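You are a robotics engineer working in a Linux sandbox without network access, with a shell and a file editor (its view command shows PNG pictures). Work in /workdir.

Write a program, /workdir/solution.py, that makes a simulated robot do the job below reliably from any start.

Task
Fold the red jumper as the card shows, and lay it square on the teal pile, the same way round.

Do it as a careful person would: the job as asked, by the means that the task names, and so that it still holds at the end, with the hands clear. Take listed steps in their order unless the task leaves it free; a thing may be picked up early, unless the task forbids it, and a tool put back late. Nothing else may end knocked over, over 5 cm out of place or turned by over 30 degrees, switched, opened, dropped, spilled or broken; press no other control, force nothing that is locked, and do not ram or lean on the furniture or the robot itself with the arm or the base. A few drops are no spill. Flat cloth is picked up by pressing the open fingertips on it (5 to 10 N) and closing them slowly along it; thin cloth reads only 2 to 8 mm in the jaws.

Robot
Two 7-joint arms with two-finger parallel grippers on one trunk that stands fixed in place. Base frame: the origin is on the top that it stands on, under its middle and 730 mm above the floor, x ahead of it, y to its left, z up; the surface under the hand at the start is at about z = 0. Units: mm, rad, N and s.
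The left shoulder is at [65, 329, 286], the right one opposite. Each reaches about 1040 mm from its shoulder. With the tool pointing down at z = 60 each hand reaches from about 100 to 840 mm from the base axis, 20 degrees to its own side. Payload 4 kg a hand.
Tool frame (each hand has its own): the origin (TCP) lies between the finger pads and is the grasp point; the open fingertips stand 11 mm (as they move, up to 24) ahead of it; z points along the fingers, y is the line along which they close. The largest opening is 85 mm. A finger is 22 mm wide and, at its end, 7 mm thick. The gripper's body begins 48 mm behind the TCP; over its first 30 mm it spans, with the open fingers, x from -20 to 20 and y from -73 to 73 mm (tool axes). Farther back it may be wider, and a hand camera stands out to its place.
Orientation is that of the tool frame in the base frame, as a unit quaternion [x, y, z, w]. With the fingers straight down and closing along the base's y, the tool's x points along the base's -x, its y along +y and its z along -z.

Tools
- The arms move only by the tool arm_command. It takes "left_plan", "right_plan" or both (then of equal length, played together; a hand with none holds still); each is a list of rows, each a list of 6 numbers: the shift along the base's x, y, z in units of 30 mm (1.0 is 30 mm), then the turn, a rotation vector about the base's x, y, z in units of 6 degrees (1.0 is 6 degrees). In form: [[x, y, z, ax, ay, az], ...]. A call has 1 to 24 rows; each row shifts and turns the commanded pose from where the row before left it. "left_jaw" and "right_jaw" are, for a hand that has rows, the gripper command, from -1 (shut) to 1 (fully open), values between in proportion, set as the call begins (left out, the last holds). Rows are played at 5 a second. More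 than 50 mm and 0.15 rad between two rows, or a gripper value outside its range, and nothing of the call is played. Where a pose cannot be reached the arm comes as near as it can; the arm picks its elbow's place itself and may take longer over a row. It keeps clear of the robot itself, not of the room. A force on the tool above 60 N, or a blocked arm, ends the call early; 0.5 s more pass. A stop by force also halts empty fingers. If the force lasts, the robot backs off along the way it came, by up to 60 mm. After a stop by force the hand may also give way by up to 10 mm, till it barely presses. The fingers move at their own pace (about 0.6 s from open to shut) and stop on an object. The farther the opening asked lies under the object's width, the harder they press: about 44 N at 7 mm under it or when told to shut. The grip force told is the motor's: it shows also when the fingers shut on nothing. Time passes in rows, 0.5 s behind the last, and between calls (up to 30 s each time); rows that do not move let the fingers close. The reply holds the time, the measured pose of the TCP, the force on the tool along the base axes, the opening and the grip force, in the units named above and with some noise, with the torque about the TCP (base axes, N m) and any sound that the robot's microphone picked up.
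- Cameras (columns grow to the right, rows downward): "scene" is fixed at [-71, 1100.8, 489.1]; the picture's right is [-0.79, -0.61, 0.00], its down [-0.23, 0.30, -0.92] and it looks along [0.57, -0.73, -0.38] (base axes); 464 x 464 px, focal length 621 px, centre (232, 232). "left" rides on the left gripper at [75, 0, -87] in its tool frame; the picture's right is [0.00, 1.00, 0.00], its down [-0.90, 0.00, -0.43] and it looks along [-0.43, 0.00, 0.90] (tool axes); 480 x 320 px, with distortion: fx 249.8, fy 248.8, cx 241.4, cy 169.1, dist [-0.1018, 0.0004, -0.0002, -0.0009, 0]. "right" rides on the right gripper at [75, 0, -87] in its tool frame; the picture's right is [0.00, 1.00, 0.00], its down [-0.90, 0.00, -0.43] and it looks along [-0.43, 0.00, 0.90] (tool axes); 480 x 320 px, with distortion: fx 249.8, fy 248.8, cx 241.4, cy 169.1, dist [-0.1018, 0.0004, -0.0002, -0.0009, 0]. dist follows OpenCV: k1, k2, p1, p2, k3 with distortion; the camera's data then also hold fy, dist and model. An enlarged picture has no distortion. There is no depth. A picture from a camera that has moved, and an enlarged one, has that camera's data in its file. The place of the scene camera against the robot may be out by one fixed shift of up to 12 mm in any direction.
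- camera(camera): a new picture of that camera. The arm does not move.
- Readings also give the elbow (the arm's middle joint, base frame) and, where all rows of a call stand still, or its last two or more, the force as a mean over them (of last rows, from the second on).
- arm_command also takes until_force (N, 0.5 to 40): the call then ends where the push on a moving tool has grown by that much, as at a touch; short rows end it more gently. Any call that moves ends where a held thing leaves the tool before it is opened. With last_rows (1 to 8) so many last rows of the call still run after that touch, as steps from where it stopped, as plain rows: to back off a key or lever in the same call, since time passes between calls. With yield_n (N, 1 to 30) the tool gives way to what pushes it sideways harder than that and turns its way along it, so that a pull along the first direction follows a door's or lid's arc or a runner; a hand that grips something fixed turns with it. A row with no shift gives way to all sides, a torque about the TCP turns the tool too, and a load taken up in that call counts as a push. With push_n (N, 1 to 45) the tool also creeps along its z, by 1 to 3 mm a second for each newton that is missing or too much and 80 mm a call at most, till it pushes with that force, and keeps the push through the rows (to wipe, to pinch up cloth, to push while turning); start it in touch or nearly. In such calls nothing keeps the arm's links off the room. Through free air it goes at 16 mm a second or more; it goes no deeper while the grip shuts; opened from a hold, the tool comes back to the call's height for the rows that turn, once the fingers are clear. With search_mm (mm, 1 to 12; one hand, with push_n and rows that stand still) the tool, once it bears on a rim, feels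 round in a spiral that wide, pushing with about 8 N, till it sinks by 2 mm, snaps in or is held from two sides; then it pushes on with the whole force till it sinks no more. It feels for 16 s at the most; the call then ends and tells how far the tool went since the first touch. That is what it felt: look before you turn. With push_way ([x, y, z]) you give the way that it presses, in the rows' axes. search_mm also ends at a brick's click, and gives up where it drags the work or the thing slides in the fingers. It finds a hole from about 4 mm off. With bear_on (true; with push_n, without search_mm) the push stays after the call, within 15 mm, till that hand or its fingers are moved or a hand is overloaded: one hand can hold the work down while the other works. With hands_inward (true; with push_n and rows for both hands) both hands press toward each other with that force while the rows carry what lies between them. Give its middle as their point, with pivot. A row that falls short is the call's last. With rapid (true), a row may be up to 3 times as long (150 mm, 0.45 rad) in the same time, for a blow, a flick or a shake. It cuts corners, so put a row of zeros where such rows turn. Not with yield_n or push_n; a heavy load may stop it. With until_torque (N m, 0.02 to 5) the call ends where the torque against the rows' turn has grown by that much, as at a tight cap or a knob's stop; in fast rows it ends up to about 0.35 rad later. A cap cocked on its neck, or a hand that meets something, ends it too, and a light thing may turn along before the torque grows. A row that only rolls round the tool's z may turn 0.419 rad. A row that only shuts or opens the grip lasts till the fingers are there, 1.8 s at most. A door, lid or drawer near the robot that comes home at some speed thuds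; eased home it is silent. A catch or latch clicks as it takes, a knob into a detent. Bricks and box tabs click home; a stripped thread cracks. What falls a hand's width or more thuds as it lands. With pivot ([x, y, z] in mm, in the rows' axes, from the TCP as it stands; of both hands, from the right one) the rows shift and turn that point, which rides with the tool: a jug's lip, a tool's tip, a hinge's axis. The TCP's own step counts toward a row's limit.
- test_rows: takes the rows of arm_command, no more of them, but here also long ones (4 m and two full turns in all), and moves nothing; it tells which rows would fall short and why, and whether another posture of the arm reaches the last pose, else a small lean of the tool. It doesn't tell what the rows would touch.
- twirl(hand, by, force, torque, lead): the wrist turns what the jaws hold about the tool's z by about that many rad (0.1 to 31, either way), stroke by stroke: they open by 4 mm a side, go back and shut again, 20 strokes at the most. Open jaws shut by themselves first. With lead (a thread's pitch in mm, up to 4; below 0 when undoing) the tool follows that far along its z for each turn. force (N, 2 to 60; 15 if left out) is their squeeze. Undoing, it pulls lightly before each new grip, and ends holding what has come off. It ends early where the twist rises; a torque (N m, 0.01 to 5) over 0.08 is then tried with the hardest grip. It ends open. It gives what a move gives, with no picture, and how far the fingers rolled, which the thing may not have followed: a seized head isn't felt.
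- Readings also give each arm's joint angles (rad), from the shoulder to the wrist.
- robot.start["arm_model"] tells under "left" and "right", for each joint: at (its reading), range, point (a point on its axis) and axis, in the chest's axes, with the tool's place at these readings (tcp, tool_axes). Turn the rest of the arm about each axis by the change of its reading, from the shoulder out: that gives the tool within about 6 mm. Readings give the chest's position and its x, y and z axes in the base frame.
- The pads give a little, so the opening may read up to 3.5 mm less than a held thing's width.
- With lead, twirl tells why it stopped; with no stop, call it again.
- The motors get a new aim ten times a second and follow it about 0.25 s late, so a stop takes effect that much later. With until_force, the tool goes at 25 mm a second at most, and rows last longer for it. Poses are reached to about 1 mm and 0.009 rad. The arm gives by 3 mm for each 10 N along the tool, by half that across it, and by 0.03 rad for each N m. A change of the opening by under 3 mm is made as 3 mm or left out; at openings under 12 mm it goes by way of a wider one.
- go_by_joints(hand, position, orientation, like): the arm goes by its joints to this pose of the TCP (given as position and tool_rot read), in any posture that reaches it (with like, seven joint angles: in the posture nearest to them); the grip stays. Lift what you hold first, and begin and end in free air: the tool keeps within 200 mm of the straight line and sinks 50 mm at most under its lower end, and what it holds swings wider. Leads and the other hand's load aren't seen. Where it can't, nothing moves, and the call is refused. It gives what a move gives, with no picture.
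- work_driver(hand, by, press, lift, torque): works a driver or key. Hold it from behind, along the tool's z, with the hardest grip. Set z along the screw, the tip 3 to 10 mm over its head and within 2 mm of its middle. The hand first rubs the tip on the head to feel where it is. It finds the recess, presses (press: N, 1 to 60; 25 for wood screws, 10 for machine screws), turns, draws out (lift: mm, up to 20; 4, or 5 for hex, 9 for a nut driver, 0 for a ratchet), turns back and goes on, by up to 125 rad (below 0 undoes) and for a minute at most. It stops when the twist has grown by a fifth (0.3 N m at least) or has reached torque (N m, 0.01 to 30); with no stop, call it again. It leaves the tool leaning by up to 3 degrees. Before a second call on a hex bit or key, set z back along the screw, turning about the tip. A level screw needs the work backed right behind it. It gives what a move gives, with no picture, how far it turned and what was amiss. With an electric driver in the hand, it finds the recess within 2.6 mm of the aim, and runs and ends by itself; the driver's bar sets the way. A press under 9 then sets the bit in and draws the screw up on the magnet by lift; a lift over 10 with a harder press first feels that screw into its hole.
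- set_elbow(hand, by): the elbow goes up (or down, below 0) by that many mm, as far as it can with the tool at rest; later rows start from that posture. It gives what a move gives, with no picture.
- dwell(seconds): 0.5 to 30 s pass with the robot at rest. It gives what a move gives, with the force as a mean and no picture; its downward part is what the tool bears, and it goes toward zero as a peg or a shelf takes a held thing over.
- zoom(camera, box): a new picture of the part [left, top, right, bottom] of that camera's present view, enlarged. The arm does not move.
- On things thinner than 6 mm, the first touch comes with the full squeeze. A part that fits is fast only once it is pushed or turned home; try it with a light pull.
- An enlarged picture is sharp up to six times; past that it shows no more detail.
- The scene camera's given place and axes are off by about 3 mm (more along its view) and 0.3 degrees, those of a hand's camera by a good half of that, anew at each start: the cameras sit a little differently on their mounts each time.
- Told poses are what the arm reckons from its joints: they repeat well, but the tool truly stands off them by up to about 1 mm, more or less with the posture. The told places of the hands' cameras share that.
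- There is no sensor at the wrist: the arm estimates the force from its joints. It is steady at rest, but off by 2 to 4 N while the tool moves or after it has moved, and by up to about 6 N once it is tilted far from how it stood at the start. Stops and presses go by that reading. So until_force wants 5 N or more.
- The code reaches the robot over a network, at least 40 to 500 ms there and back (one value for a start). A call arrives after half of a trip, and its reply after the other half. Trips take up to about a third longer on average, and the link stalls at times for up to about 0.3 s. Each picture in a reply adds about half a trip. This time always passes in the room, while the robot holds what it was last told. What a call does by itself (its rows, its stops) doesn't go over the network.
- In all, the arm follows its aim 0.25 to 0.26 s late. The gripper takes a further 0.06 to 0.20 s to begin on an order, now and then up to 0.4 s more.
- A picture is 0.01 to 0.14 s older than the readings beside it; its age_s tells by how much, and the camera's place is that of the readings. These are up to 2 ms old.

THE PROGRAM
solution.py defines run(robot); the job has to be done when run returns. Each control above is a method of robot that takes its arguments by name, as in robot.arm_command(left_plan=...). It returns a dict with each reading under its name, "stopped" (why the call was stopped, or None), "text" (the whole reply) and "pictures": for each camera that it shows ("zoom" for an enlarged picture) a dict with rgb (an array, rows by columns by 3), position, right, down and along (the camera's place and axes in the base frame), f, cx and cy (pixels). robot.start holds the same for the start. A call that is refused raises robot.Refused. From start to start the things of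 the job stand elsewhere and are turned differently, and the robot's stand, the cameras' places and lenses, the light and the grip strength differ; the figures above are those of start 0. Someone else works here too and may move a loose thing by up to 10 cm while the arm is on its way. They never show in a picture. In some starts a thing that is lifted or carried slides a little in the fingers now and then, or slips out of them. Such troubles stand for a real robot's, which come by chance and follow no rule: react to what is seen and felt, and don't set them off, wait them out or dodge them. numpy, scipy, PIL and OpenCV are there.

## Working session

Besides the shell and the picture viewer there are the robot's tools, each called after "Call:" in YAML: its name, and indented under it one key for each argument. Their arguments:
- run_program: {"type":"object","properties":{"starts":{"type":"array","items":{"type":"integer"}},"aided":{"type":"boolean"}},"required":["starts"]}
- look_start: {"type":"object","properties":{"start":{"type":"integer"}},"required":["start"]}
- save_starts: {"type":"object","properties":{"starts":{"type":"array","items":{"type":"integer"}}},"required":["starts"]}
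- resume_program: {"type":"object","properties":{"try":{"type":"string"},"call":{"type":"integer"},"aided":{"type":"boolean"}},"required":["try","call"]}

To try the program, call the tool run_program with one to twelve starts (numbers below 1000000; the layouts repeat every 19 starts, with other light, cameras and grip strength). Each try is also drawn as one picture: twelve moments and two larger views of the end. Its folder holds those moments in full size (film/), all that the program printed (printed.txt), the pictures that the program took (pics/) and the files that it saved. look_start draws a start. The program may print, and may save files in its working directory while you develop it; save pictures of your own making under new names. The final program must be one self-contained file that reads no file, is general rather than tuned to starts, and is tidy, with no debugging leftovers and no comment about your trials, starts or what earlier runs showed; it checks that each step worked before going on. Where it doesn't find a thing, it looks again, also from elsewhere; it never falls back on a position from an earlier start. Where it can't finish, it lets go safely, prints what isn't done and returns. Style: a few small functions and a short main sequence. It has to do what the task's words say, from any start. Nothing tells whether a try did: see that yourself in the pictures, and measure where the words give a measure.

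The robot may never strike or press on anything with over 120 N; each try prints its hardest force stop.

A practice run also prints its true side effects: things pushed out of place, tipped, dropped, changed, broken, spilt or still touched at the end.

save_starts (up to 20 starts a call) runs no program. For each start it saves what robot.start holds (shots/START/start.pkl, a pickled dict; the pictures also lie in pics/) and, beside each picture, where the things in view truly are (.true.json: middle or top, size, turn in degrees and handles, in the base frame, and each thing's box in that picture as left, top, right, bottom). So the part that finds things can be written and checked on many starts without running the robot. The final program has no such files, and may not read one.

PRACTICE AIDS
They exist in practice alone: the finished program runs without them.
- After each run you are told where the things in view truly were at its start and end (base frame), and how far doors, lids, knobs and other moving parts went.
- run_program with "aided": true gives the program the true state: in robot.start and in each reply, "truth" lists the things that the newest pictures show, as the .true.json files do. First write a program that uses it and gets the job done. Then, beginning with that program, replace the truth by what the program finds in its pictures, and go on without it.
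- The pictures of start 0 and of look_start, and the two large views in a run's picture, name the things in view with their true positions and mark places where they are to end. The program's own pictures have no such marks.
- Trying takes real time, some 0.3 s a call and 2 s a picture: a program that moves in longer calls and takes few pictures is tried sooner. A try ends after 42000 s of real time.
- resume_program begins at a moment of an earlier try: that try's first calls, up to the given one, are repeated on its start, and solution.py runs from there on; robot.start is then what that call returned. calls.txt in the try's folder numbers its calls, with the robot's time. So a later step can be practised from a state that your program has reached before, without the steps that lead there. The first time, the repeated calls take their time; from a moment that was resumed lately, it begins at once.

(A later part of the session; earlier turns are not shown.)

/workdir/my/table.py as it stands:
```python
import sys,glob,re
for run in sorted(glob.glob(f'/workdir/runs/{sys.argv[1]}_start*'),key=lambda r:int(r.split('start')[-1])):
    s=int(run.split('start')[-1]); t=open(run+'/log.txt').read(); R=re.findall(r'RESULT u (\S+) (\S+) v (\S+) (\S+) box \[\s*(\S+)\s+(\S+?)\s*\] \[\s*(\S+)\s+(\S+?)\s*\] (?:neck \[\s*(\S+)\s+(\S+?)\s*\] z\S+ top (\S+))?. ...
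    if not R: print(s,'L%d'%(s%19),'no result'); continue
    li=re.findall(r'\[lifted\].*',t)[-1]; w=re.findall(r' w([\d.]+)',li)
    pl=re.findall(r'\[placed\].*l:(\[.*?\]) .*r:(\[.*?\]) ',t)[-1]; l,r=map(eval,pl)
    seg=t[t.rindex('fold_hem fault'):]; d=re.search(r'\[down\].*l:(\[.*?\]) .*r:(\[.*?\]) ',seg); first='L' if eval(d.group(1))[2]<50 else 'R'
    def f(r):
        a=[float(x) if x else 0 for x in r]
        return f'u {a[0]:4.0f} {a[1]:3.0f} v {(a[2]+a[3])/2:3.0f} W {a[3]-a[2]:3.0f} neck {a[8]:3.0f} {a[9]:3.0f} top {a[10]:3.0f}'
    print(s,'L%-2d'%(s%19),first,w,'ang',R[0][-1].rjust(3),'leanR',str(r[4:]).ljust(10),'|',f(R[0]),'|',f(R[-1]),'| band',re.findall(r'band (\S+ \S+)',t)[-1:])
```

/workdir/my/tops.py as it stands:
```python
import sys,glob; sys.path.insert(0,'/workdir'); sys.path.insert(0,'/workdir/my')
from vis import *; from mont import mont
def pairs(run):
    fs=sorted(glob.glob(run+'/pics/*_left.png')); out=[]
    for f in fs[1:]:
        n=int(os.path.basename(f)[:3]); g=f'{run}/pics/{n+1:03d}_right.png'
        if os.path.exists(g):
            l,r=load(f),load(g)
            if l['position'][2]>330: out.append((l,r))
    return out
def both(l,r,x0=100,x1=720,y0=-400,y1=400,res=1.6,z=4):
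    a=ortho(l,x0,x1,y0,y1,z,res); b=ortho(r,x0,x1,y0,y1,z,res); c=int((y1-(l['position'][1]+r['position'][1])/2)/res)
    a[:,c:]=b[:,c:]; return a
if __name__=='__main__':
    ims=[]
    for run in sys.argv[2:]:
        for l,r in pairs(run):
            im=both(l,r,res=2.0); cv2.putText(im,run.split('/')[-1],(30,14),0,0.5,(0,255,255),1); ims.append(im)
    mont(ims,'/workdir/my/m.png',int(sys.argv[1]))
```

```bash
cd /workdir; python3 my/table.py 030; for s in 533 552 541 564 537 568 563; do echo == $s; grep 'gather' runs/030_start$s/log.txt | sed 's/t=.*real=[0-9]* //' | cut -c1-170; done; python3 my/final.py 3 030 ""
```

```text
== 533
[gather 54] l:[368, 171, 170, 90, 0, 0] F[1, 0, 0] w40.4 sw-2 r:[314, -55, 0, 94, 7, 1] F[0, 0, 5] w54.8 sw0
[gather 41] l:[368, 171, 170, 90, 0, 0] F[1, 0, 0] w40.4 sw-2 r:[320, -55, 3, 93, 9, 0] F[0, 0, 6] w41.2 sw-1
[gather 28] l:[368, 171, 170, 90, 0, 0] F[1, 0, 0] w40.4 sw-2 r:[326, -54, 4, 93, 11, 1] F[1, 0, 6] w26.8 sw-3
[gather 14] l:[368, 171, 170, 90, 0, 0] F[1, 0, 0] w40.4 sw-2 r:[334, -53, 6, 93, 11, 1] F[0, 1, 12] w12.8 sw-3
[gather 0] l:[368, 171, 170, 90, 0, 0] F[1, 0, 0] w40.4 sw-2 r:[339, -53, 6, 93, 9, 0] F[-3, 0, 16] w7.2 sw0
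[gathered] l:[368, 171, 170, 90, 0, 0] F[1, 0, 0] w40.4 sw-2 r:[339, -54, 10, 93, 7, 0] F[0, 0, 2] w6.8 sw2
[gather 54] l:[306, 75, 0, 93, 7, 0] F[1, 0, 8] w55.2 sw-4 r:[340, -55, 13, 93, 6, 20] F[2, 1, -1] w6.8 sw13
[gather 41] l:[312, 74, 2, 93, 9, 0] F[-1, 0, 8] w41.6 sw-5 r:[339, -55, 13, 93, 6, 20] F[2, 1, -1] w6.8 sw13
[gather 28] l:[319, 75, 4, 93, 11, 1] F[-2, -1, 10] w26.4 sw-7 r:[339, -55, 13, 93, 6, 20] F[2, 1, -1] w6.8 sw13
[gather 14] l:[325, 75, 5, 93, 11, 0] F[-2, -1, 14] w12.8 sw-7 r:[339, -55, 13, 93, 6, 20] F[2, 1, -1] w6.8 sw13
[gather 0] l:[332, 74, 5, 93, 9, 0] F[-5, 0, 18] w6.8 sw-4 r:[340, -55, 13, 93, 6, 20] F[2, 1, -1] w6.8 sw13
[gathered] l:[332, 76, 9, 94, 7, 1] F[0, -2, 1] w6.0 sw-3 r:[339, -55, 13, 93, 6, 20] F[2, 1, -1] w6.8 sw13
== 552
[gather 62] l:[359, 181, 171, 90, 0, 0] F[2, 0, -3] w40.0 sw-1 r:[302, -48, -2, 93, 7, 0] F[2, -1, 6] w62.4 sw0
[gather 49] l:[359, 181, 171, 90, 0, 0] F[1, 0, -3] w40.0 sw-1 r:[307, -47, 1, 93, 8, 0] F[-2, -2, 6] w49.9 sw-1
[gather 36] l:[359, 181, 171, 90, 0, 0] F[2, 0, -3] w40.0 sw-1 r:[314, -46, 3, 93, 11, 1] F[-3, -2, 9] w36.4 sw-4
[gather 14] l:[359, 181, 171, 90, 0, 0] F[2, 0, -3] w40.0 sw-1 r:[328, -45, 3, 92, 12, 1] F[2, -2, 8] w15.1 sw-3
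[gather 0] l:[359, 181, 171, 90, 0, 0] F[2, 0, -3] w40.0 sw-1 r:[333, -45, 4, 93, 9, 0] F[-4, 0, 13] w6.8 sw0
[gathered] l:[359, 181, 171, 90, 0, 0] F[2, 0, -3] w40.0 sw-1 r:[333, -46, 9, 93, 7, 0] F[0, -1, 0] w6.5 sw2
[gather 62] l:[296, 83, -1, 93, 7, 0] F[0, 3, 7] w62.4 sw-3 r:[333, -46, 14, 93, 6, 20] F[2, 0, 0] w6.5 sw12
[gather 49] l:[302, 82, 1, 93, 9, 0] F[-2, -1, 5] w49.7 sw-5 r:[333, -46, 14, 93, 6, 20] F[2, 0, 0] w6.5 sw12
[gather 36] l:[309, 82, 3, 93, 11, 0] F[-2, -1, 4] w35.6 sw-7 r:[333, -46, 14, 93, 6, 20] F[2, 0, 0] w6.5 sw12
[gather 14] l:[323, 82, 5, 93, 12, 0] F[0, 0, 12] w15.6 sw-7 r:[333, -46, 14, 93, 6, 20] F[2, 1, 0] w6.5 sw12
[gather 0] l:[328, 82, 6, 93, 9, 0] F[-2, 3, 16] w7.3 sw-4 r:[333, -46, 14, 93, 6, 20] F[2, 0, 0] w6.5 sw12
[gathered] l:[328, 83, 10, 93, 7, 1] F[0, 0, 1] w6.5 sw-2 r:[333, -46, 14, 93, 6, 20] F[2, 1, 0] w6.5 sw12
== 541
[gather 54] l:[363, 225, 170, 90, 0, 1] F[-1, -2, 0] w40.0 sw1 r:[314, 0, 0, 91, 7, 0] F[-1, -2, 9] w54.7 sw1
[gather 41] l:[363, 225, 170, 90, 0, 1] F[-1, -2, 0] w40.0 sw1 r:[319, 0, 2, 91, 9, 0] F[-3, 0, 9] w41.2 sw-1
[gather 28] l:[363, 225, 170, 90, 0, 1] F[-1, -2, 0] w40.0 sw1 r:[327, 1, 3, 91, 12, 0] F[-2, 0, 9] w25.3 sw-3
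[gather 14] l:[363, 225, 170, 90, 0, 1] F[-1, -2, 0] w40.0 sw1 r:[335, 1, 4, 91, 11, 0] F[-1, -2, 12] w14.5 sw-2
[gather 0] l:[363, 225, 170, 90, 0, 1] F[-1, -2, 0] w40.0 sw1 r:[341, 2, 5, 91, 9, 1] F[-2, -2, 17] w7.6 sw0
[gathered] l:[363, 225, 170, 90, 0, 1] F[-1, -2, 0] w40.0 sw1 r:[341, 0, 9, 91, 6, 0] F[0, 0, 1] w6.4 sw2
[gather 54] l:[312, 130, 0, 91, 7, 0] F[0, -1, 10] w54.5 sw-2 r:[340, 0, 13, 91, 7, 20] F[1, 1, 1] w6.0 sw11
[gather 41] l:[317, 130, 2, 91, 9, 0] F[-1, -1, 8] w41.6 sw-4 r:[340, 0, 13, 91, 7, 20] F[1, 1, 1] w6.0 sw11
[gather 28] l:[324, 130, 3, 91, 11, 0] F[-2, 0, 10] w27.6 sw-6 r:[340, 0, 13, 91, 7, 20] F[1, 1, 1] w6.0 sw11
[gather 14] l:[333, 130, 5, 91, 11, 0] F[0, -1, 13] w12.4 sw-6 r:[340, 0, 13, 91, 7, 20] F[1, 1, 1] w6.0 sw11
[gather 0] l:[339, 129, 5, 91, 9, 0] F[-3, 0, 18] w4.4 sw-3 r:[340, 0, 13, 91, 7, 20] F[1, 1, 1] w6.0 sw11
[gathered] l:[338, 131, 9, 91, 7, 0] F[-1, 0, 2] w3.9 sw-1 r:[340, 0, 13, 91, 7, 20] F[1, 1, 1] w6.0 sw11
[gather 64] l:[305, 129, -2, 91, 7, 0] F[1, -2, 7] w65.1 sw-2 r:[340, 0, 13, 91, 7, 20] F[1, 1, 1] w6.0 sw11
[gather 51] l:[310, 129, 1, 91, 9, 0] F[-4, 0, 10] w52.0 sw-4 r:[340, 0, 13, 91, 7, 20] F[1, 1, 1] w6.0 sw11
[gather 38] l:[316, 129, 3, 91, 11, 0] F[-5, -1, 9] w38.9 sw-6 r:[340, 0, 13, 91, 7, 20] F[1, 1, 1] w6.0 sw11
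[gather 14] l:[331, 130, 3, 91, 12, 0] F[-5, -1, 9] w14.0 sw-7 r:[340, 0, 13, 91, 7, 20] F[1, 1, 2] w6.0 sw11
[gather 0] l:[337, 129, 4, 91, 9, 0] F[-4, 0, 17] w6.9 sw-4 r:[340, 0, 13, 91, 7, 20] F[1, 1, 1] w6.0 sw11
[gathered] l:[337, 131, 8, 91, 7, 1] F[-2, -2, 1] w6.0 sw0 r:[340, 0, 13, 91, 7, 20] F[1, 1, 1] w6.0 sw11
== 564
[gather 62] l:[359, 200, 171, 90, 0, 0] F[0, -1, -1] w40.0 sw-1 r:[300, -25, -1, 91, 7, 0] F[-2, -2, 8] w62.4 sw0
[gather 49] l:[359, 200, 170, 90, 0, 0] F[0, -2, -1] w40.0 sw-1 r:[304, -25, 1, 91, 9, 0] F[-7, -2, 9] w48.6 sw-2
[gather 36] l:[359, 200, 170, 90, 0, 0] F[0, -2, -1] w40.0 sw-1 r:[312, -25, 4, 90, 11, 0] F[-6, -1, 11] w34.9 sw-4
[gather 14] l:[359, 200, 171, 90, 0, 0] F[0, -2, -1] w40.0 sw-1 r:[326, -24, 5, 90, 11, 0] F[-2, -2, 12] w14.7 sw-3
[gather 0] l:[359, 200, 171, 90, 0, 0] F[0, -2, -1] w40.0 sw-1 r:[331, -24, 6, 91, 9, 0] F[-4, -3, 16] w7.7 sw-1
[gathered] l:[359, 200, 171, 90, 0, 0] F[0, -2, -1] w40.0 sw-1 r:[331, -26, 10, 90, 7, 0] F[-4, -2, 4] w6.7 sw1
[gather 62] l:[299, 105, 0, 90, 8, 0] F[0, 0, 8] w63.4 sw-3 r:[330, -25, 14, 91, 7, 20] F[-2, -2, 2] w6.1 sw10
[gather 49] l:[305, 105, 2, 91, 9, 0] F[-1, -2, 8] w50.6 sw-5 r:[330, -25, 14, 91, 7, 20] F[-2, -2, 2] w6.1 sw10
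[gather 36] l:[312, 104, 5, 91, 11, 0] F[-2, 0, 10] w34.9 sw-6 r:[330, -25, 14, 91, 7, 20] F[-2, -2, 2] w6.1 sw10
[gather 14] l:[324, 104, 7, 90, 11, 0] F[-4, -2, 14] w14.1 sw-6 r:[330, -25, 14, 91, 7, 20] F[-2, -2, 2] w6.1 sw10
[gather 0] l:[329, 103, 7, 90, 9, 0] F[-4, 0, 21] w6.7 sw-4 r:[330, -25, 14, 91, 7, 20] F[-2, -2, 2] w6.1 sw10
[gathered] l:[329, 105, 11, 90, 7, 0] F[0, -1, 3] w6.4 sw-2 r:[330, -25, 14, 91, 7, 20] F[-2, -2, 2] w6.1 sw10
== 537
[gather 54] l:[252, -41, 0, 92, 7, 0] F[0, -1, 6] w54.0 sw-7 r:[311, -264, 169, 90, 0, 0] F[2, 1, 2] w40.5 sw2
[gather 41] l:[258, -41, 2, 91, 9, 0] F[-3, 0, 6] w41.6 sw-8 r:[311, -264, 169, 90, 0, 0] F[2, 1, 2] w40.5 sw2
[gather 28] l:[265, -41, 3, 91, 11, 0] F[-2, -1, 8] w27.9 sw-11 r:[311, -264, 169, 90, 0, 0] F[2, 1, 2] w40.5 sw2
[gather 14] l:[273, -41, 4, 91, 12, 0] F[0, 0, 8] w13.1 sw-11 r:[311, -264, 169, 90, 0, 0] F[2, 2, 2] w40.5 sw2
[gather 0] l:[279, -41, 4, 91, 9, 0] F[-3, 0, 13] w5.5 sw-9 r:[311, -264, 169, 90, 0, 0] F[1, 1, 2] w40.5 sw2
[gathered] l:[279, -40, 9, 91, 7, 1] F[1, -1, 1] w4.8 sw-8 r:[311, -264, 169, 90, 0, 0] F[1, 1, 2] w40.5 sw2
[gather 64] l:[248, -40, -2, 91, 7, 0] F[1, 0, 5] w65.2 sw-8 r:[311, -264, 169, 90, 0, 0] F[2, 1, 2] w40.5 sw2
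[gather 51] l:[253, -41, 1, 91, 9, 0] F[-3, 0, 6] w52.1 sw-10 r:[311, -264, 169, 90, 0, 0] F[1, 2, 2] w40.5 sw2
[gather 38] l:[260, -40, 3, 92, 11, 0] F[-3, 1, 7] w38.4 sw-12 r:[311, -264, 169, 90, 0, 0] F[2, 2, 2] w40.5 sw2
[gather 14] l:[274, -40, 3, 91, 12, 0] F[0, 0, 7] w14.1 sw-12 r:[311, -264, 169, 90, 0, 0] F[2, 1, 2] w40.5 sw2
[gather 0] l:[280, -41, 4, 91, 9, 0] F[-2, 1, 13] w6.5 sw-10 r:[311, -264, 169, 90, 0, 0] F[2, 1, 2] w40.5 sw2
[gathered] l:[280, -39, 9, 91, 7, 1] F[1, -1, 1] w3.2 sw-8 r:[311, -264, 169, 90, 0, 0] F[2, 2, 2] w40.5 sw2
[gather 54] l:[279, -40, 13, 91, 7, -27] F[0, -1, 0] w3.2 sw15 r:[255, -170, 1, 91, 7, -7] F[2, 0, 12] w55.3 sw-3
[gather 41] l:[279, -40, 13, 91, 7, -27] F[0, -1, 0] w3.2 sw15 r:[261, -169, 4, 91, 9, -8] F[-1, -1, 12] w41.6 sw-4
[gather 28] l:[279, -40, 13, 91, 7, -27] F[0, -1, 0] w3.2 sw15 r:[268, -169, 5, 91, 11, -9] F[0, -2, 11] w27.6 sw-7
[gather 14] l:[279, -40, 13, 91, 7, -27] F[0, -1, 0] w3.2 sw15 r:[275, -168, 6, 91, 12, -8] F[-1, 0, 18] w16.0 sw-8
[gather 0] l:[279, -40, 13, 91, 7, -27] F[0, -1, 0] w3.2 sw15 r:[282, -169, 6, 91, 9, -5] F[-1, -3, 24] w8.4 sw-4
[gathered] l:[279, -39, 13, 91, 7, -27] F[0, -1, 0] w3.2 sw15 r:[281, -169, 11, 91, 7, -3] F[0, 0, 7] w7.2 sw1
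== 568
[gather 62] l:[368, 161, 170, 90, 0, 0] F[2, -1, -1] w40.3 sw-1 r:[314, -62, -1, 90, 7, 0] F[2, -2, 9] w63.1 sw0
[gather 49] l:[368, 161, 170, 90, 0, 0] F[2, -1, -1] w40.3 sw-1 r:[317, -63, 1, 90, 9, 0] F[-5, -1, 10] w50.4 sw-2
[gather 36] l:[368, 161, 170, 90, 0, 0] F[2, -1, -1] w40.3 sw-1 r:[325, -62, 4, 89, 11, 0] F[-3, -1, 9] w36.0 sw-5
[gather 14] l:[368, 161, 170, 90, 0, 0] F[2, -1, -1] w40.3 sw-1 r:[340, -61, 5, 89, 12, 0] F[2, -2, 11] w15.1 sw-4
[gather 0] l:[367, 161, 170, 90, 0, 0] F[2, -1, -1] w40.3 sw-1 r:[345, -61, 6, 90, 9, 0] F[0, -2, 16] w7.2 sw-1
[gathered] l:[368, 161, 170, 90, 0, 0] F[2, -1, -1] w40.3 sw-1 r:[344, -63, 9, 90, 6, 0] F[2, -2, 2] w6.5 sw2
[gather 62] l:[314, 67, -2, 90, 7, 0] F[0, 0, 7] w62.9 sw-2 r:[344, -63, 14, 90, 7, 20] F[0, 0, 1] w6.0 sw12
[gather 49] l:[318, 66, 1, 90, 9, 0] F[-4, -1, 7] w49.7 sw-4 r:[344, -63, 14, 90, 7, 20] F[0, 0, 1] w6.0 sw12
[gather 36] l:[326, 66, 3, 90, 11, 0] F[-3, 1, 6] w36.7 sw-6 r:[344, -63, 14, 90, 7, 20] F[0, 0, 1] w6.0 sw12
[gather 14] l:[338, 66, 5, 90, 11, 0] F[-1, 0, 9] w15.1 sw-6 r:[344, -63, 14, 90, 7, 20] F[0, 0, 1] w6.0 sw12
[gather 0] l:[344, 65, 5, 90, 9, 0] F[-3, 1, 14] w7.7 sw-4 r:[344, -63, 14, 90, 7, 20] F[0, 0, 1] w6.0 sw12
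[gathered] l:[344, 67, 9, 90, 7, 0] F[0, 0, 2] w6.5 sw-2 r:[344, -63, 14, 90, 7, 20] F[0, 0, 1] w6.0 sw12
== 563
[gather 62] l:[291, -85, -1, 91, 7, 0] F[0, 2, 7] w62.4 sw-5 r:[311, -310, 169, 90, 0, 0] F[-1, -2, 1] w40.6 sw1
[gather 49] l:[297, -87, 1, 91, 9, 0] F[0, 1, 7] w49.5 sw-6 r:[311, -310, 169, 90, 0, 0] F[-1, -2, 1] w40.6 sw1
[gather 36] l:[303, -86, 3, 91, 11, 0] F[-1, 1, 6] w35.9 sw-9 r:[311, -310, 169, 90, 0, 0] F[-1, -2, 1] w40.6 sw1
[gather 14] l:[315, -86, 5, 91, 11, 0] F[2, 1, 12] w15.2 sw-9 r:[312, -310, 169, 90, 0, 0] F[-1, -2, 1] w40.6 sw1
[gather 0] l:[321, -87, 6, 91, 9, 0] F[-1, 0, 16] w4.7 sw-7 r:[312, -310, 170, 90, 0, 0] F[-1, -2, 1] w40.6 sw1
[gathered] l:[321, -85, 9, 91, 7, 0] F[0, -1, 2] w4.3 sw-6 r:[311, -310, 169, 90, 0, 0] F[-1, -2, 1] w40.6 sw1
[gather 72] l:[286, -85, -5, 91, 6, 0] F[0, 1, 6] w73.3 sw-7 r:[312, -310, 169, 90, 0, 0] F[-1, -2, 1] w40.6 sw1
[gather 59] l:[290, -85, 0, 91, 9, 0] F[-4, 0, 8] w60.1 sw-9 r:[311, -310, 169, 90, 0, 0] F[-1, -2, 1] w40.6 sw1
[gather 46] l:[297, -85, 3, 91, 11, 0] F[-5, 1, 7] w46.8 sw-10 r:[311, -310, 169, 90, 0, 0] F[-1, -2, 1] w40.6 sw1
[gather 14] l:[316, -86, 4, 91, 12, 0] F[0, 0, 9] w14.8 sw-11 r:[312, -310, 169, 90, 0, 0] F[-1, -2, 1] w40.6 sw1
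[gather 0] l:[322, -86, 5, 91, 9, 0] F[-2, 1, 13] w7.0 sw-8 r:[311, -310, 170, 90, 0, 0] F[-1, -2, 1] w40.6 sw1
[gathered] l:[322, -84, 9, 91, 7, 0] F[0, -1, 2] w6.2 sw-7 r:[311, -310, 169, 90, 0, 0] F[-1, -2, 1] w40.6 sw1
[gather 62] l:[321, -86, 13, 91, 7, -29] F[0, 0, 1] w6.2 sw17 r:[293, -216, 0, 91, 7, -9] F[-1, -1, 9] w62.8 sw-5
[gather 49] l:[321, -86, 13, 91, 7, -29] F[0, 0, 1] w6.2 sw17 r:[297, -215, 3, 91, 9, -10] F[-5, 1, 9] w49.5 sw-7
[gather 36] l:[321, -86, 13, 91, 7, -29] F[0, 0, 1] w6.2 sw17 r:[305, -215, 5, 91, 11, -11] F[-4, 1, 10] w35.9 sw-11
[gather 14] l:[321, -86, 13, 91, 7, -29] F[0, 0, 1] w6.2 sw17 r:[319, -215, 6, 91, 12, -9] F[-1, -1, 15] w14.4 sw-10
[gather 0] l:[321, -86, 13, 91, 7, -29] F[0, 0, 1] w6.2 sw17 r:[323, -215, 6, 91, 9, -3] F[-3, -2, 22] w4.3 sw-5
[gathered] l:[321, -86, 13, 91, 7, -29] F[0, -1, 1] w6.2 sw17 r:[324, -215, 9, 91, 7, -1] F[-2, 0, 2] w4.3 sw1
[gather 72] l:[321, -86, 13, 91, 7, -29] F[0, 0, 1] w6.2 sw17 r:[287, -217, -3, 91, 7, -10] F[-2, 0, 9] w73.7 sw-2
[gather 59] l:[321, -86, 13, 91, 7, -29] F[0, 0, 1] w6.2 sw17 r:[289, -217, 2, 91, 8, -11] F[-10, 1, 17] w60.5 sw-3
[gather 46] l:[321, -86, 13, 91, 7, -29] F[0, -1, 1] w6.2 sw17 r:[294, -218, 5, 91, 11, -12] F[-13, 2, 23] w48.4 sw-8
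[gather 14] l:[321, -86, 13, 91, 7, -29] F[0, 0, 1] w6.2 sw17 r:[316, -217, 4, 91, 12, -9] F[-6, -2, 12] w12.9 sw-12
[gather 0] l:[321, -86, 13, 91, 7, -29] F[0, 0, 1] w6.2 sw17 r:[323, -216, 4, 91, 10, -4] F[-7, -1, 20] w6.2 sw-9
[gathered] l:[321, -86, 13, 91, 7, -29] F[0, 0, 1] w6.2 sw17 r:[324, -216, 9, 91, 7, 0] F[-2, -1, 2] w5.9 sw5Traceback (most recent call last):
  File "/workdir/my/table.py", line 7, in <module>
    seg=t[t.rindex('fold_hem fault'):]; d=re.search(r'\[down\].*l:(\[.*?\]) .*r:(\[.*?\]) ',seg); first='L' if eval(d.group(1))[2]<50 else 'R'
                                                                                                                    ^^^^^^^
AttributeError: 'NoneType' object has no attribute 'group'
```

View /workdir/my/m.png

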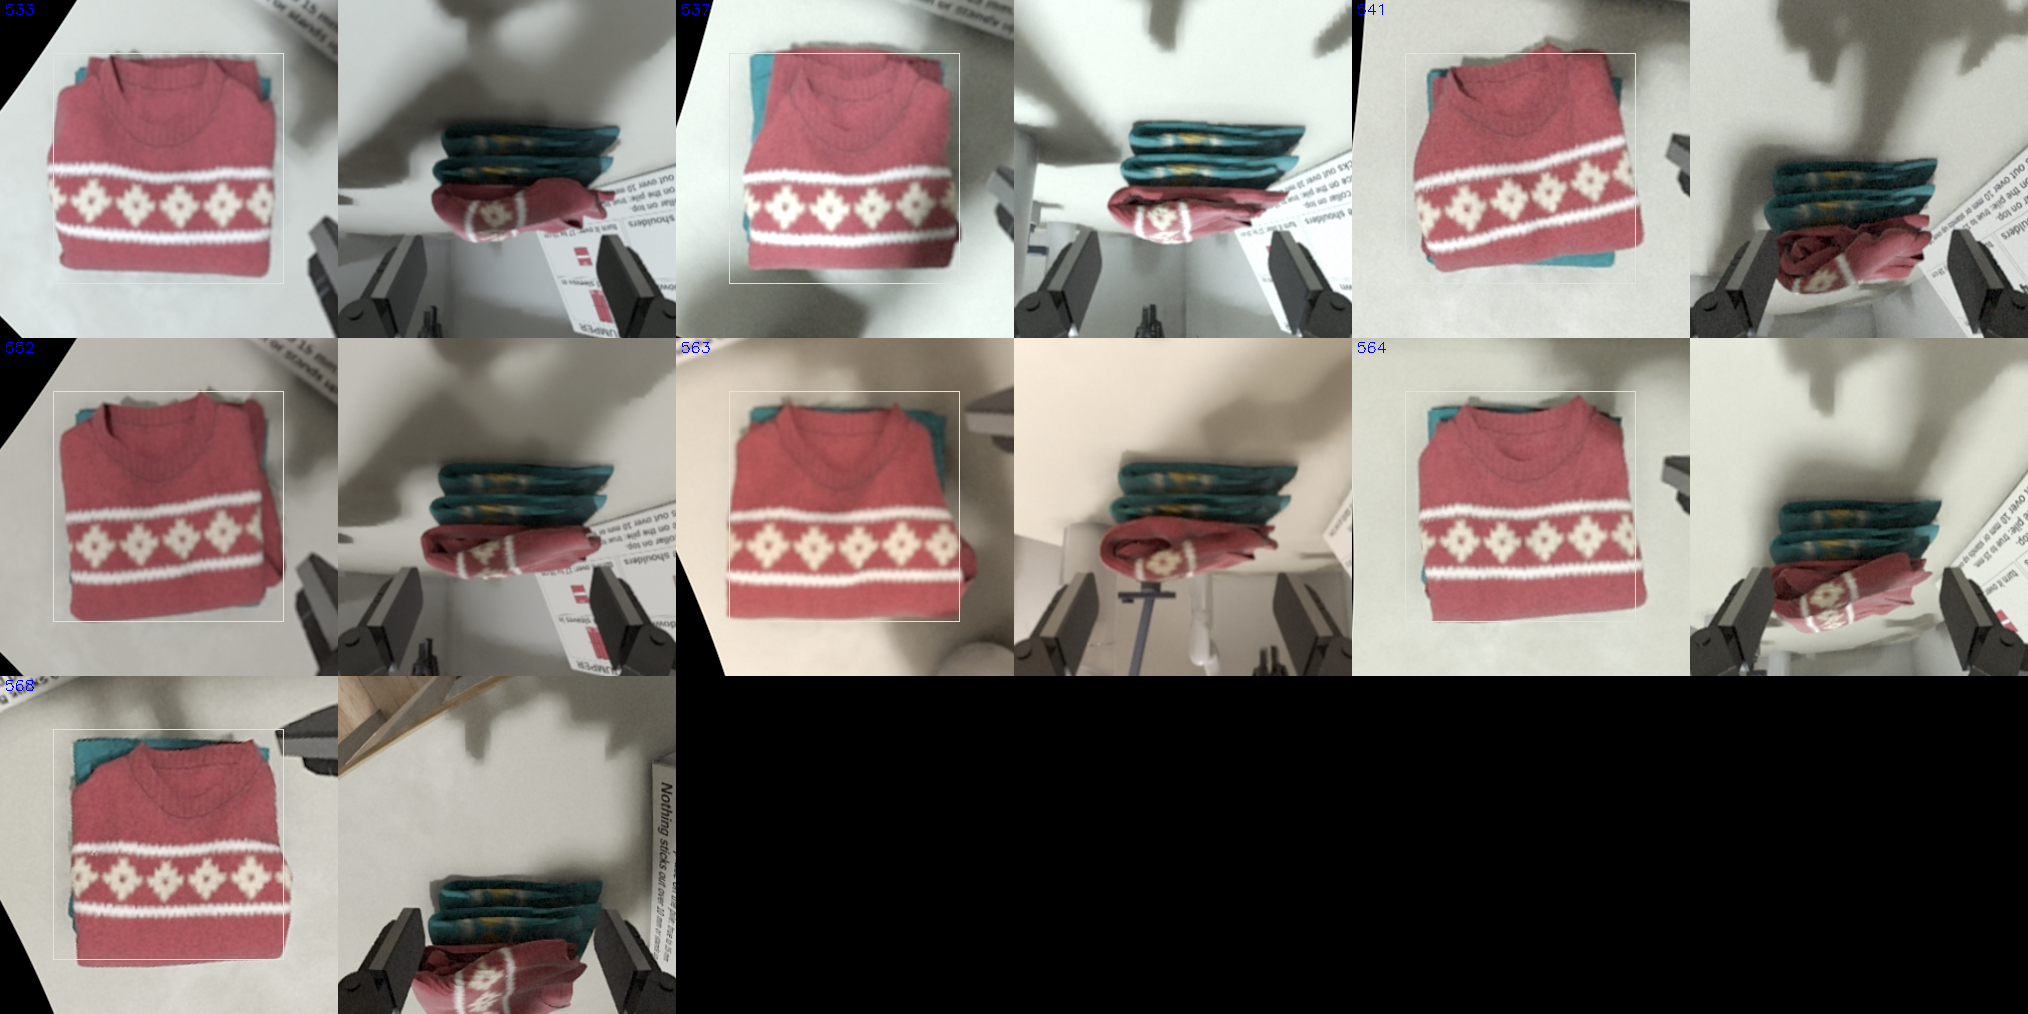

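```bash
cd /workdir && sed -i "s/d=re.search(r'\\\\\[down\\\\\].\*l/d=re.search(r'\\\\[(?:down|gather).*l/" my/table.py && python3 my/table.py 030; echo; grep -v 'elbow\|truth\|^  *File\|^    [a-z~^]*[(~^]' runs/030_start546/log.txt | sed 's/t=.*real=[0-9]* //' | cut -c1-330 | tail -32
```

```text
533 L1  R ['4.8', '6.8'] ang  37 leanR [6, 57]    | u  -93  81 v   7 W 164 neck  54   0 top  99 | u  -80  88 v   4 W 167 neck  84   9 top  92 | band ['4 -2']
537 L5  L ['3.2', '6.8'] ang  20 leanR [-32, 10]  | u  -92  78 v  -3 W 146 neck  39  -9 top 100 | u  -78  95 v  -6 W 154 neck  74 -12 top  93 | band ['4 2']
539 L7 no result
541 L9  R ['5.5', '4.8'] ang   9 leanR [-1, 61]   | u  -79  79 v  -5 W 158 neck  43   5 top 109 | u  -73  89 v  -2 W 155 neck  89  13 top 106 | band ['13 8']
543 L11 no result
546 L14 no result
552 L1  R ['5.7', '6.5'] ang  37 leanR [5, 56]    | u  -95  75 v  -1 W 162 neck  55   4 top  98 | u  -85  82 v  -2 W 163 neck  87  13 top  94 | band ['7 7']
558 L7 no result
561 L10 no result
563 L12 L ['4.3', '4.3'] ang -21 leanR [-38, 26]  | u  -97  60 v   2 W 161 neck  51  -5 top 104 | u  -87  76 v   4 W 169 neck  82   2 top  95 | band ['2 3']
564 L13 R ['4.8', '5.1'] ang   0 leanR [-12, 55]  | u -102  65 v   2 W 153 neck  45  -6 top 100 | u  -86  77 v  -3 W 160 neck  81  -6 top  96 | band ['4 2']
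568 L17 R ['5.5', '5.3'] ang -25 leanR [-7, 61]   | u -111  54 v  -5 W 152 neck  48 -21 top  98 | u  -95  77 v  -8 W 157 neck  82 -25 top  95 | band ['4 1']

[shut] l:[644, -110, 6, 3, 26, 4] F[0, 0, 2] w2.8 sw-5 r:[371, -156, 3, 4, 6, 8] F[0, 0, 2] w2.8 sw1
[laid] l:[642, -61, 12, 9, 26, -23] F[3, 1, 4] w2.8 sw9 r:[366, -92, 17, 4, 8, -25] F[-1, 1, 0] w2.8 sw-37
[look] l:[336, 95, 380, 90, 0, 6] F[-1, 0, 0] w40.0 sw2 r:[335, -164, 380, -90, 0, -6] F[0, -1, -2] w39.6 sw0
    fold_side right fault -2.0 30:89/-87 55:101/-94 100:213/-236 160:254/-239 220:95/-94 280:81/-85 340:68/-64 ends -3 364
[down] l:[408, 271, 1, -3, 0, -6] F[1, 0, 3] w36.0 sw9 r:[335, -364, 220, -45, 0, 0] F[-1, -1, -2] w39.6 sw12
[shut] l:[407, 253, 2, -3, 0, -6] F[0, 2, 3] w2.8 sw8 r:[335, -364, 220, -45, 0, 0] F[0, -1, -2] w39.6 sw12
[laid] l:[588, -50, 16, 77, -7, 2] F[-1, 0, 1] w2.8 sw-5 r:[335, -364, 220, -45, 0, 0] F[-1, -1, -2] w39.6 sw12
[look] l:[335, 96, 380, 90, 0, 6] F[0, 2, 0] w40.0 sw-1 r:[335, -164, 380, -90, 0, -6] F[-1, 0, -1] w39.6 sw1
    lay_sleeve left fault -27.0 30:90/-86 55:99/-93 100:94/-236 160:97/-239 220:93/-95 280:81/-89 340:68/-72 ends -3 364
[down] l:[334, 295, 221, 45, 0, 0] F[0, -1, -1] w40.0 sw1 r:[455, -262, 2, 16, -2, 6] F[0, 0, 1] w36.0 sw-10
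[shut] l:[334, 295, 221, 45, 0, 0] F[0, -1, -1] w40.0 sw1 r:[451, -246, 4, 16, -1, 6] F[-2, -1, 7] w4.0 sw-9
[laid] l:[334, 295, 221, 45, 0, 0] F[0, -1, -1] w40.0 sw1 r:[529, 20, 16, -65, -17, -8] F[-1, 1, -2] w3.6 sw-37
[look] l:[335, 96, 380, 90, 0, 6] F[-1, 2, 0] w40.0 sw1 r:[335, -165, 380, -90, 0, -6] F[-2, 2, -2] w40.8 sw1
    lay_sleeve right fault -31.0 30:88/-85 55:99/-89 100:95/-73 160:97/-96 220:94/-95 280:82/-88 340:68/-72 ends -3 364
   TROUBLE arm_command stopped in row 5 (right hand): the force on the tool passed its limit at 60 N (the readings are from after the stop); the commanded pose is now the measured one [] [([644.2, 51.8, 161.6], [0.41, 0.768, 0.058, 1.22, -0.213, 0.951, -1.927], [330.0, 218.9, 587.8]), ([644.7, -73.8, 157.6], [0.695, 0.817, 0.667
<run_path>.Trouble: a move ended 87 mm short (stopped in row 5 (right hand): the force on the tool passed its limit at 60 N (the readings are from after the stop); the commanded pose is now the measured one)
[look] l:[335, 96, 380, 90, 0, 6] F[-1, 0, 1] w39.6 sw-1 r:[335, -165, 380, -90, 0, -6] F[-1, 0, 1] w40.8 sw0
    fold_hem fault 142.0 30:89/-85 55:99/-89 100:95/-73 160:97/-95 220:94/-94 280:82/-88 340:68/-72 ends -3 364
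   TROUBLE arm_command stopped in row 5 (right hand): the force on the tool passed its limit at 60 N (the readings are from after the stop); the commanded pose is now the measured one [] [([643.1, 51.2, 154.7], [0.501, 0.784, 0.225, 1.216, -0.346, 0.979, -1.845], [323.8, 192.1, 583.1]), ([646.1, -74.4, 157.9], [0.7, 0.813, 0.67,
<run_path>.Trouble: a move ended 83 mm short (stopped in row 5 (right hand): the force on the tool passed its limit at 60 N (the readings are from after the stop); the commanded pose is now the measured one)
[look] l:[335, 96, 379, 90, 0, 6] F[0, -1, 2] w39.6 sw-3 r:[335, -164, 380, -90, 0, -6] F[0, -1, -1] w40.4 sw1
    fold_hem fault 142.0 30:89/-84 55:99/-89 100:95/-74 160:97/-97 220:95/-95 280:82/-89 340:68/-72 ends -3 364
   TROUBLE arm_command stopped in row 5 (right hand): the force on the tool passed its limit at 101 N (the readings are from after the stop); the commanded pose is now the measured one [] [([641.3, 53.0, 103.4], [0.513, 0.845, 0.25, 1.278, -0.408, 0.88, -1.78], [338.0, 179.9, 564.1]), ([643.5, -74.0, 124.5], [0.691, 0.857, 0.648
<run_path>.Trouble: a move ended 50 mm short (stopped in row 5 (right hand): the force on the tool passed its limit at 101 N (the readings are from after the stop); the commanded pose is now the measured one)
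[look] l:[334, 95, 380, 90, 0, 6] F[-1, 0, 1] w39.6 sw-4 r:[335, -164, 380, -90, 0, -6] F[-1, 0, 0] w40.4 sw0
    fold_hem fault 142.0 30:89/-85 55:99/-90 100:92/-73 160:97/-95 220:95/-95 280:82/-89 340:68/-72 ends -3 364
Traceback (most recent call last):
<run_path>.Trouble: the step 'fold hem' did not work
```

```bash
cd /workdir && grep -v 'truth\|^  *File\|^    [a-z~^]*[(~^]' runs/030_start561/log.txt | sed 's/t=.*real=[0-9]* //' | cut -c1-440 | head -70
```

```text
variant {'taut': 2.6, 'drop': 0, 'stretch': 1, 'comb': 20, 'hem_a': 24, 'spread': 3, 'pull': 20, 'flip_z': 6, 'cuff_v': 38, 'sweep': 32, 'land': 16, 'bite': 38, 'press': 2.5, 'apart': 66, 'corner': 16, 'lag': 11, 'down': -108, 'more': 0, 'roll': -45, 'out_z': 61, 'out_roll': -12, 'line': 9, 'draw_u': 25, 'draw_z': 56.5, 'pat_u': -55, 'pat_z': 59} card [420. 664.] pile [231.8 643.5] -32.15969467163086 y 19.0
[heap] l:[431, 359, 179, 90, 4, 1] F[2, -2, 0] w40.3 sw6 r:[430, 140, 180, -86, 0, 0] F[2, 0, 2] w40.3 sw-4
    tips [449.  326.1] [456.3 159.2]
[down] l:[461, 327, 6, -118, 7, -1] F[0, 0, 6] w30.1 sw6 r:[467, 160, 4, -64, 0, 1] F[0, -1, 7] w30.7 sw-1
[shut] l:[460, 327, 6, -117, 8, 0] F[-2, -1, 5] w3.2 sw6 r:[467, 161, 5, -64, 0, 0] F[-1, 0, 7] w3.5 sw-1
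    elbow right 8 -> -12 [ 325. -150.  583.] drift [-5.]
    elbow right -3 -> -15 [ 325. -225.  603.] drift [5.]
    elbow right 2 -> -33 [ 325. -254.  607.] drift [23.]
[slack] l:[146, 362, 325, 90, -32, 0] F[1, -3, 0] w2.9 sw0 r:[145, -253, 325, 90, -32, 0] F[2, 3, 0] w3.2 sw-21
      left [-0.274, -0.077, -0.134, 1.962, 0.065, 1.812, -1.433] [26.1, 326.1, 705.1]
      right [2.094, 0.234, 2.112, 1.972, -0.159, 1.857, 1.658] [22.0, -233.9, 694.1]
[up 3.2 4.9] l:[146, 389, 325, 90, -33, 0] F[0, -9, -2] w2.9 sw1 r:[146, -280, 325, 90, -32, 0] F[2, 7, 1] w3.2 sw-20
    elbow right 21 -> -12 [ 368. -258.  346.] drift [-3.]
   REFUSED go_by_joints it found no way there; nothing moved
[drawn] l:[369, 366, 12, 70, 0, 0] F[1, -3, 0] w2.9 sw4 r:[367, -257, 12, 110, 0, 0] F[1, 1, 1] w2.9 sw15
      left [-0.199, 0.55, -0.101, 2.295, 0.171, 0.302, -1.267] [274.0, 379.0, 645.2]
      right [2.951, -0.6, 2.677, 2.295, 0.719, 0.387, 1.045] [294.9, -357.9, 635.1]
    elbow right 14 -> -12 [ 347. -259.  466.] drift [-7.]
    elbow right 1 -> -12 [ 289. -102.  683.] drift [-13.]
    elbow right 5 -> -12 [283. -76. 712.] drift [-5.]
[look] l:[283, 150, 380, 90, 0, 6] F[0, -2, -1] w39.7 sw1 r:[284, -111, 379, -90, 0, -6] F[-1, -1, 2] w40.0 sw1
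    hem [207.3 102. ] [ 175.3 -100. ] 374.7
[down] l:[191, 102, 1, -90, 4, 0] F[1, -1, 4] w33.6 sw26 r:[158, -100, 1, -75, 4, -2] F[1, -1, 5] w33.9 sw-1
[shut] l:[207, 102, 2, -90, 4, 0] F[-2, -1, 7] w3.2 sw25 r:[177, -100, 2, -75, 5, -1] F[1, -1, 5] w4.0 sw-2
    elbow left 25 -> 15 [375. 106. 508.] drift [17.]
    elbow left 36 -> -24 [536. 106. 416.] drift [13.]
[flipped] l:[544, 106, 9, -90, -5, 0] F[0, 0, 2] w3.2 sw-33 r:[544, -104, 8, -90, -6, 0] F[1, 1, 3] w4.0 sw-23
[look] l:[283, 148, 381, 90, 0, 6] F[-1, 1, -1] w40.0 sw1 r:[283, -110, 380, -90, 0, -6] F[0, -1, 1] w40.0 sw2
    spread fault -9.0 280:62/-167 340:175/-287 ends 236 594
    frame [236.3 -25.9] 3.016522400061934 30:73/-114 55:118/-161 100:197/-270 160:344/-268 220:133/-147 280:128/-136 340:121/-114 ends -3 363
    elbow right 2 -> -12 [ 283. -270.  538.] drift [1.]
    elbow right 4 -> -36 [ 283. -356.  554.] drift [24.]
    elbow left 8 -> -15 [491. 139. 376.] drift [3.]
    elbow left -7 -> -21 [491. 139. 326.] drift [1.]
[down] l:[568, 104, 5, 4, 13, -6] F[-2, 0, 4] w36.0 sw-15 r:[282, -356, 219, -45, 0, 0] F[1, 1, 1] w40.0 sw-13
[shut] l:[570, 87, 5, 3, 14, -6] F[-2, 0, 4] w2.9 sw-16 r:[282, -355, 219, -45, 0, 0] F[1, 1, 1] w40.0 sw-13
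[laid] l:[572, 49, 11, -1, 16, 24] F[-1, 1, 0] w2.9 sw-45 r:[282, -356, 219, -45, 0, 0] F[1, 1, 1] w40.0 sw-13
    elbow right 0 -> -12 [ 283. -121.  712.] drift [1.]
[look] l:[283, 103, 380, 90, 0, 6] F[-1, 0, 0] w39.7 sw2 r:[283, -155, 379, -90, 0, -6] F[0, 0, 0] w40.0 sw1
    elbow right 1 -> -21 [ 283. -121.  501.] drift [11.]
    fold_side left fault 14.0 30:70/-116 55:107/-162 100:188/-270 160:325/-268 220:117/-147 280:95/-137 340:59/-115 ends -3 370
    elbow right 5 -> -12 [ 283. -356.  554.] drift [-14.]
   TROUBLE arm_command stopped in row 6 (right hand): the arm was blocked (upper arm on something outside); the commanded pose is now the measured one [] [([282.1, 101.2, 193.9], [0.812, 0.227, -0.054, 2.009, 0.091, 0.983, -2.489], [129.0, 265.1, 696.1]), ([282.3, -304.6, 228.9], [1.34, -0.253, 0.998, 2.248, 0.267, 1.061, -1.485], [45.2, -429.1, 694.9])]
<run_path>.Trouble: a move ended 53 mm short (stopped in row 6 (right hand): the arm was blocked (upper arm on something outside); the commanded pose is now the measured one)
    elbow right 18 -> 12 [ 284. -297.  539.] drift [0.]
    elbow right 18 -> 12 [ 267. -306.  537.] drift [-2.]
    elbow right -2 -> -12 [ 283. -121.  712.] drift [3.]
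[look] l:[283, 104, 380, 90, 0, 6] F[0, -1, -1] w39.7 sw2 r:[283, -156, 379, -90, 0, -6] F[0, -1, 0] w40.0 sw1
    elbow right 1 -> -21 [ 284. -121.  502.] drift [10.]
    fold_side left fault 14.0 30:71/-116 55:107/-164 100:189/-268 160:326/-268 220:117/-147 280:95/-137 340:59/-112 ends -3 370
    elbow right 0 -> -15 [ 283. -356.  554.] drift [6.]
   TROUBLE arm_command stopped in row 6 (right hand): the arm was blocked (upper arm on something outside); the commanded pose is now the measured one [] [([283.2, 101.3, 194.4], [0.78, 0.23, -0.086, 2.004, 0.094, 0.988, -2.487], [132.0, 267.2, 695.9]), ([281.9, -299.7, 227.6], [1.391, -0.251, 1.018, 2.248, 0.278, 1.063, -1.538], [50.1, -429.1, 695.2])]
<run_path>.Trouble: a move ended 59 mm short (stopped in row 6 (right hand): the arm was blocked (upper arm on something outside); the commanded pose is now the measured one)
    elbow right 18 -> 12 [ 284. -290.  537.] drift [0.]
    elbow right 18 -> 12 [ 267. -301.  537.] drift [-1.]
    elbow right -1 -> -12 [ 283. -121.  712.] drift [1.]
[look] l:[283, 104, 380, 90, 0, 6] F[0, 1, -1] w39.7 sw2 r:[283, -156, 380, -90, 0, -6] F[0, 0, 2] w40.0 sw1
    elbow right 1 -> -12 [ 282. -123.  503.] drift [-22.]
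    fold_side left fault 14.0 30:71/-116 55:107/-161 100:190/-268 160:327/-268 220:117/-147 280:95/-137 340:59/-114 ends -3 370
    elbow right 7 -> -12 [ 298. -183.  477.] drift [3.]
    elbow left 11 -> -15 [522. -90. 444.] drift [3.]
    elbow right -8 -> -18 [ 302. -203.  333.] drift [7.]
[down] l:[580, -118, 5, 2, 20, 5] F[-2, 1, 4] w36.0 sw-24 r:[306, -168, 2, 3, 1, 6] F[0, -1, 10] w36.5 sw-10
[shut] l:[579, -99, 6, 2, 19, 6] F[-2, 0, 4] w3.2 sw-24 r:[304, -150, 3, 3, 0, 6] F[-2, -1, 12] w3.2 sw-12
    elbow left -24 -> -33 [470.  52. 314.] drift [23.]
    elbow left -18 -> -30 [470.  64. 298.] drift [18.]
[laid] l:[578, -69, 11, 7, 19, -24] F[-1, 0, 0] w3.2 sw22 r:[300, -85, 16, 3, 7, -24] F[-2, -1, 2] w2.9 sw-47
    elbow left 22 -> 42 [470.  64. 298.] drift [0.]
    elbow left 43 -> 57 [469.  95. 374.] drift [3.]
   TROUBLE arm_command stopped in row 6 (left hand): the arm was blocked (upper arm on something outside); the commanded pose is now the measured one [] [([406.1, 127.8, 191.6], [-0.318, 0.84, -1.475, 1.829, 0.878, 1.304, -1.384], [349.8, 436.9, 571.1]), ([304.4, -182.9, 172.1], [1.62, 0.323, 1.358, 2.231, -0.414, 0.885, -0.002], [63.9, -189.9, 683.1])]
```

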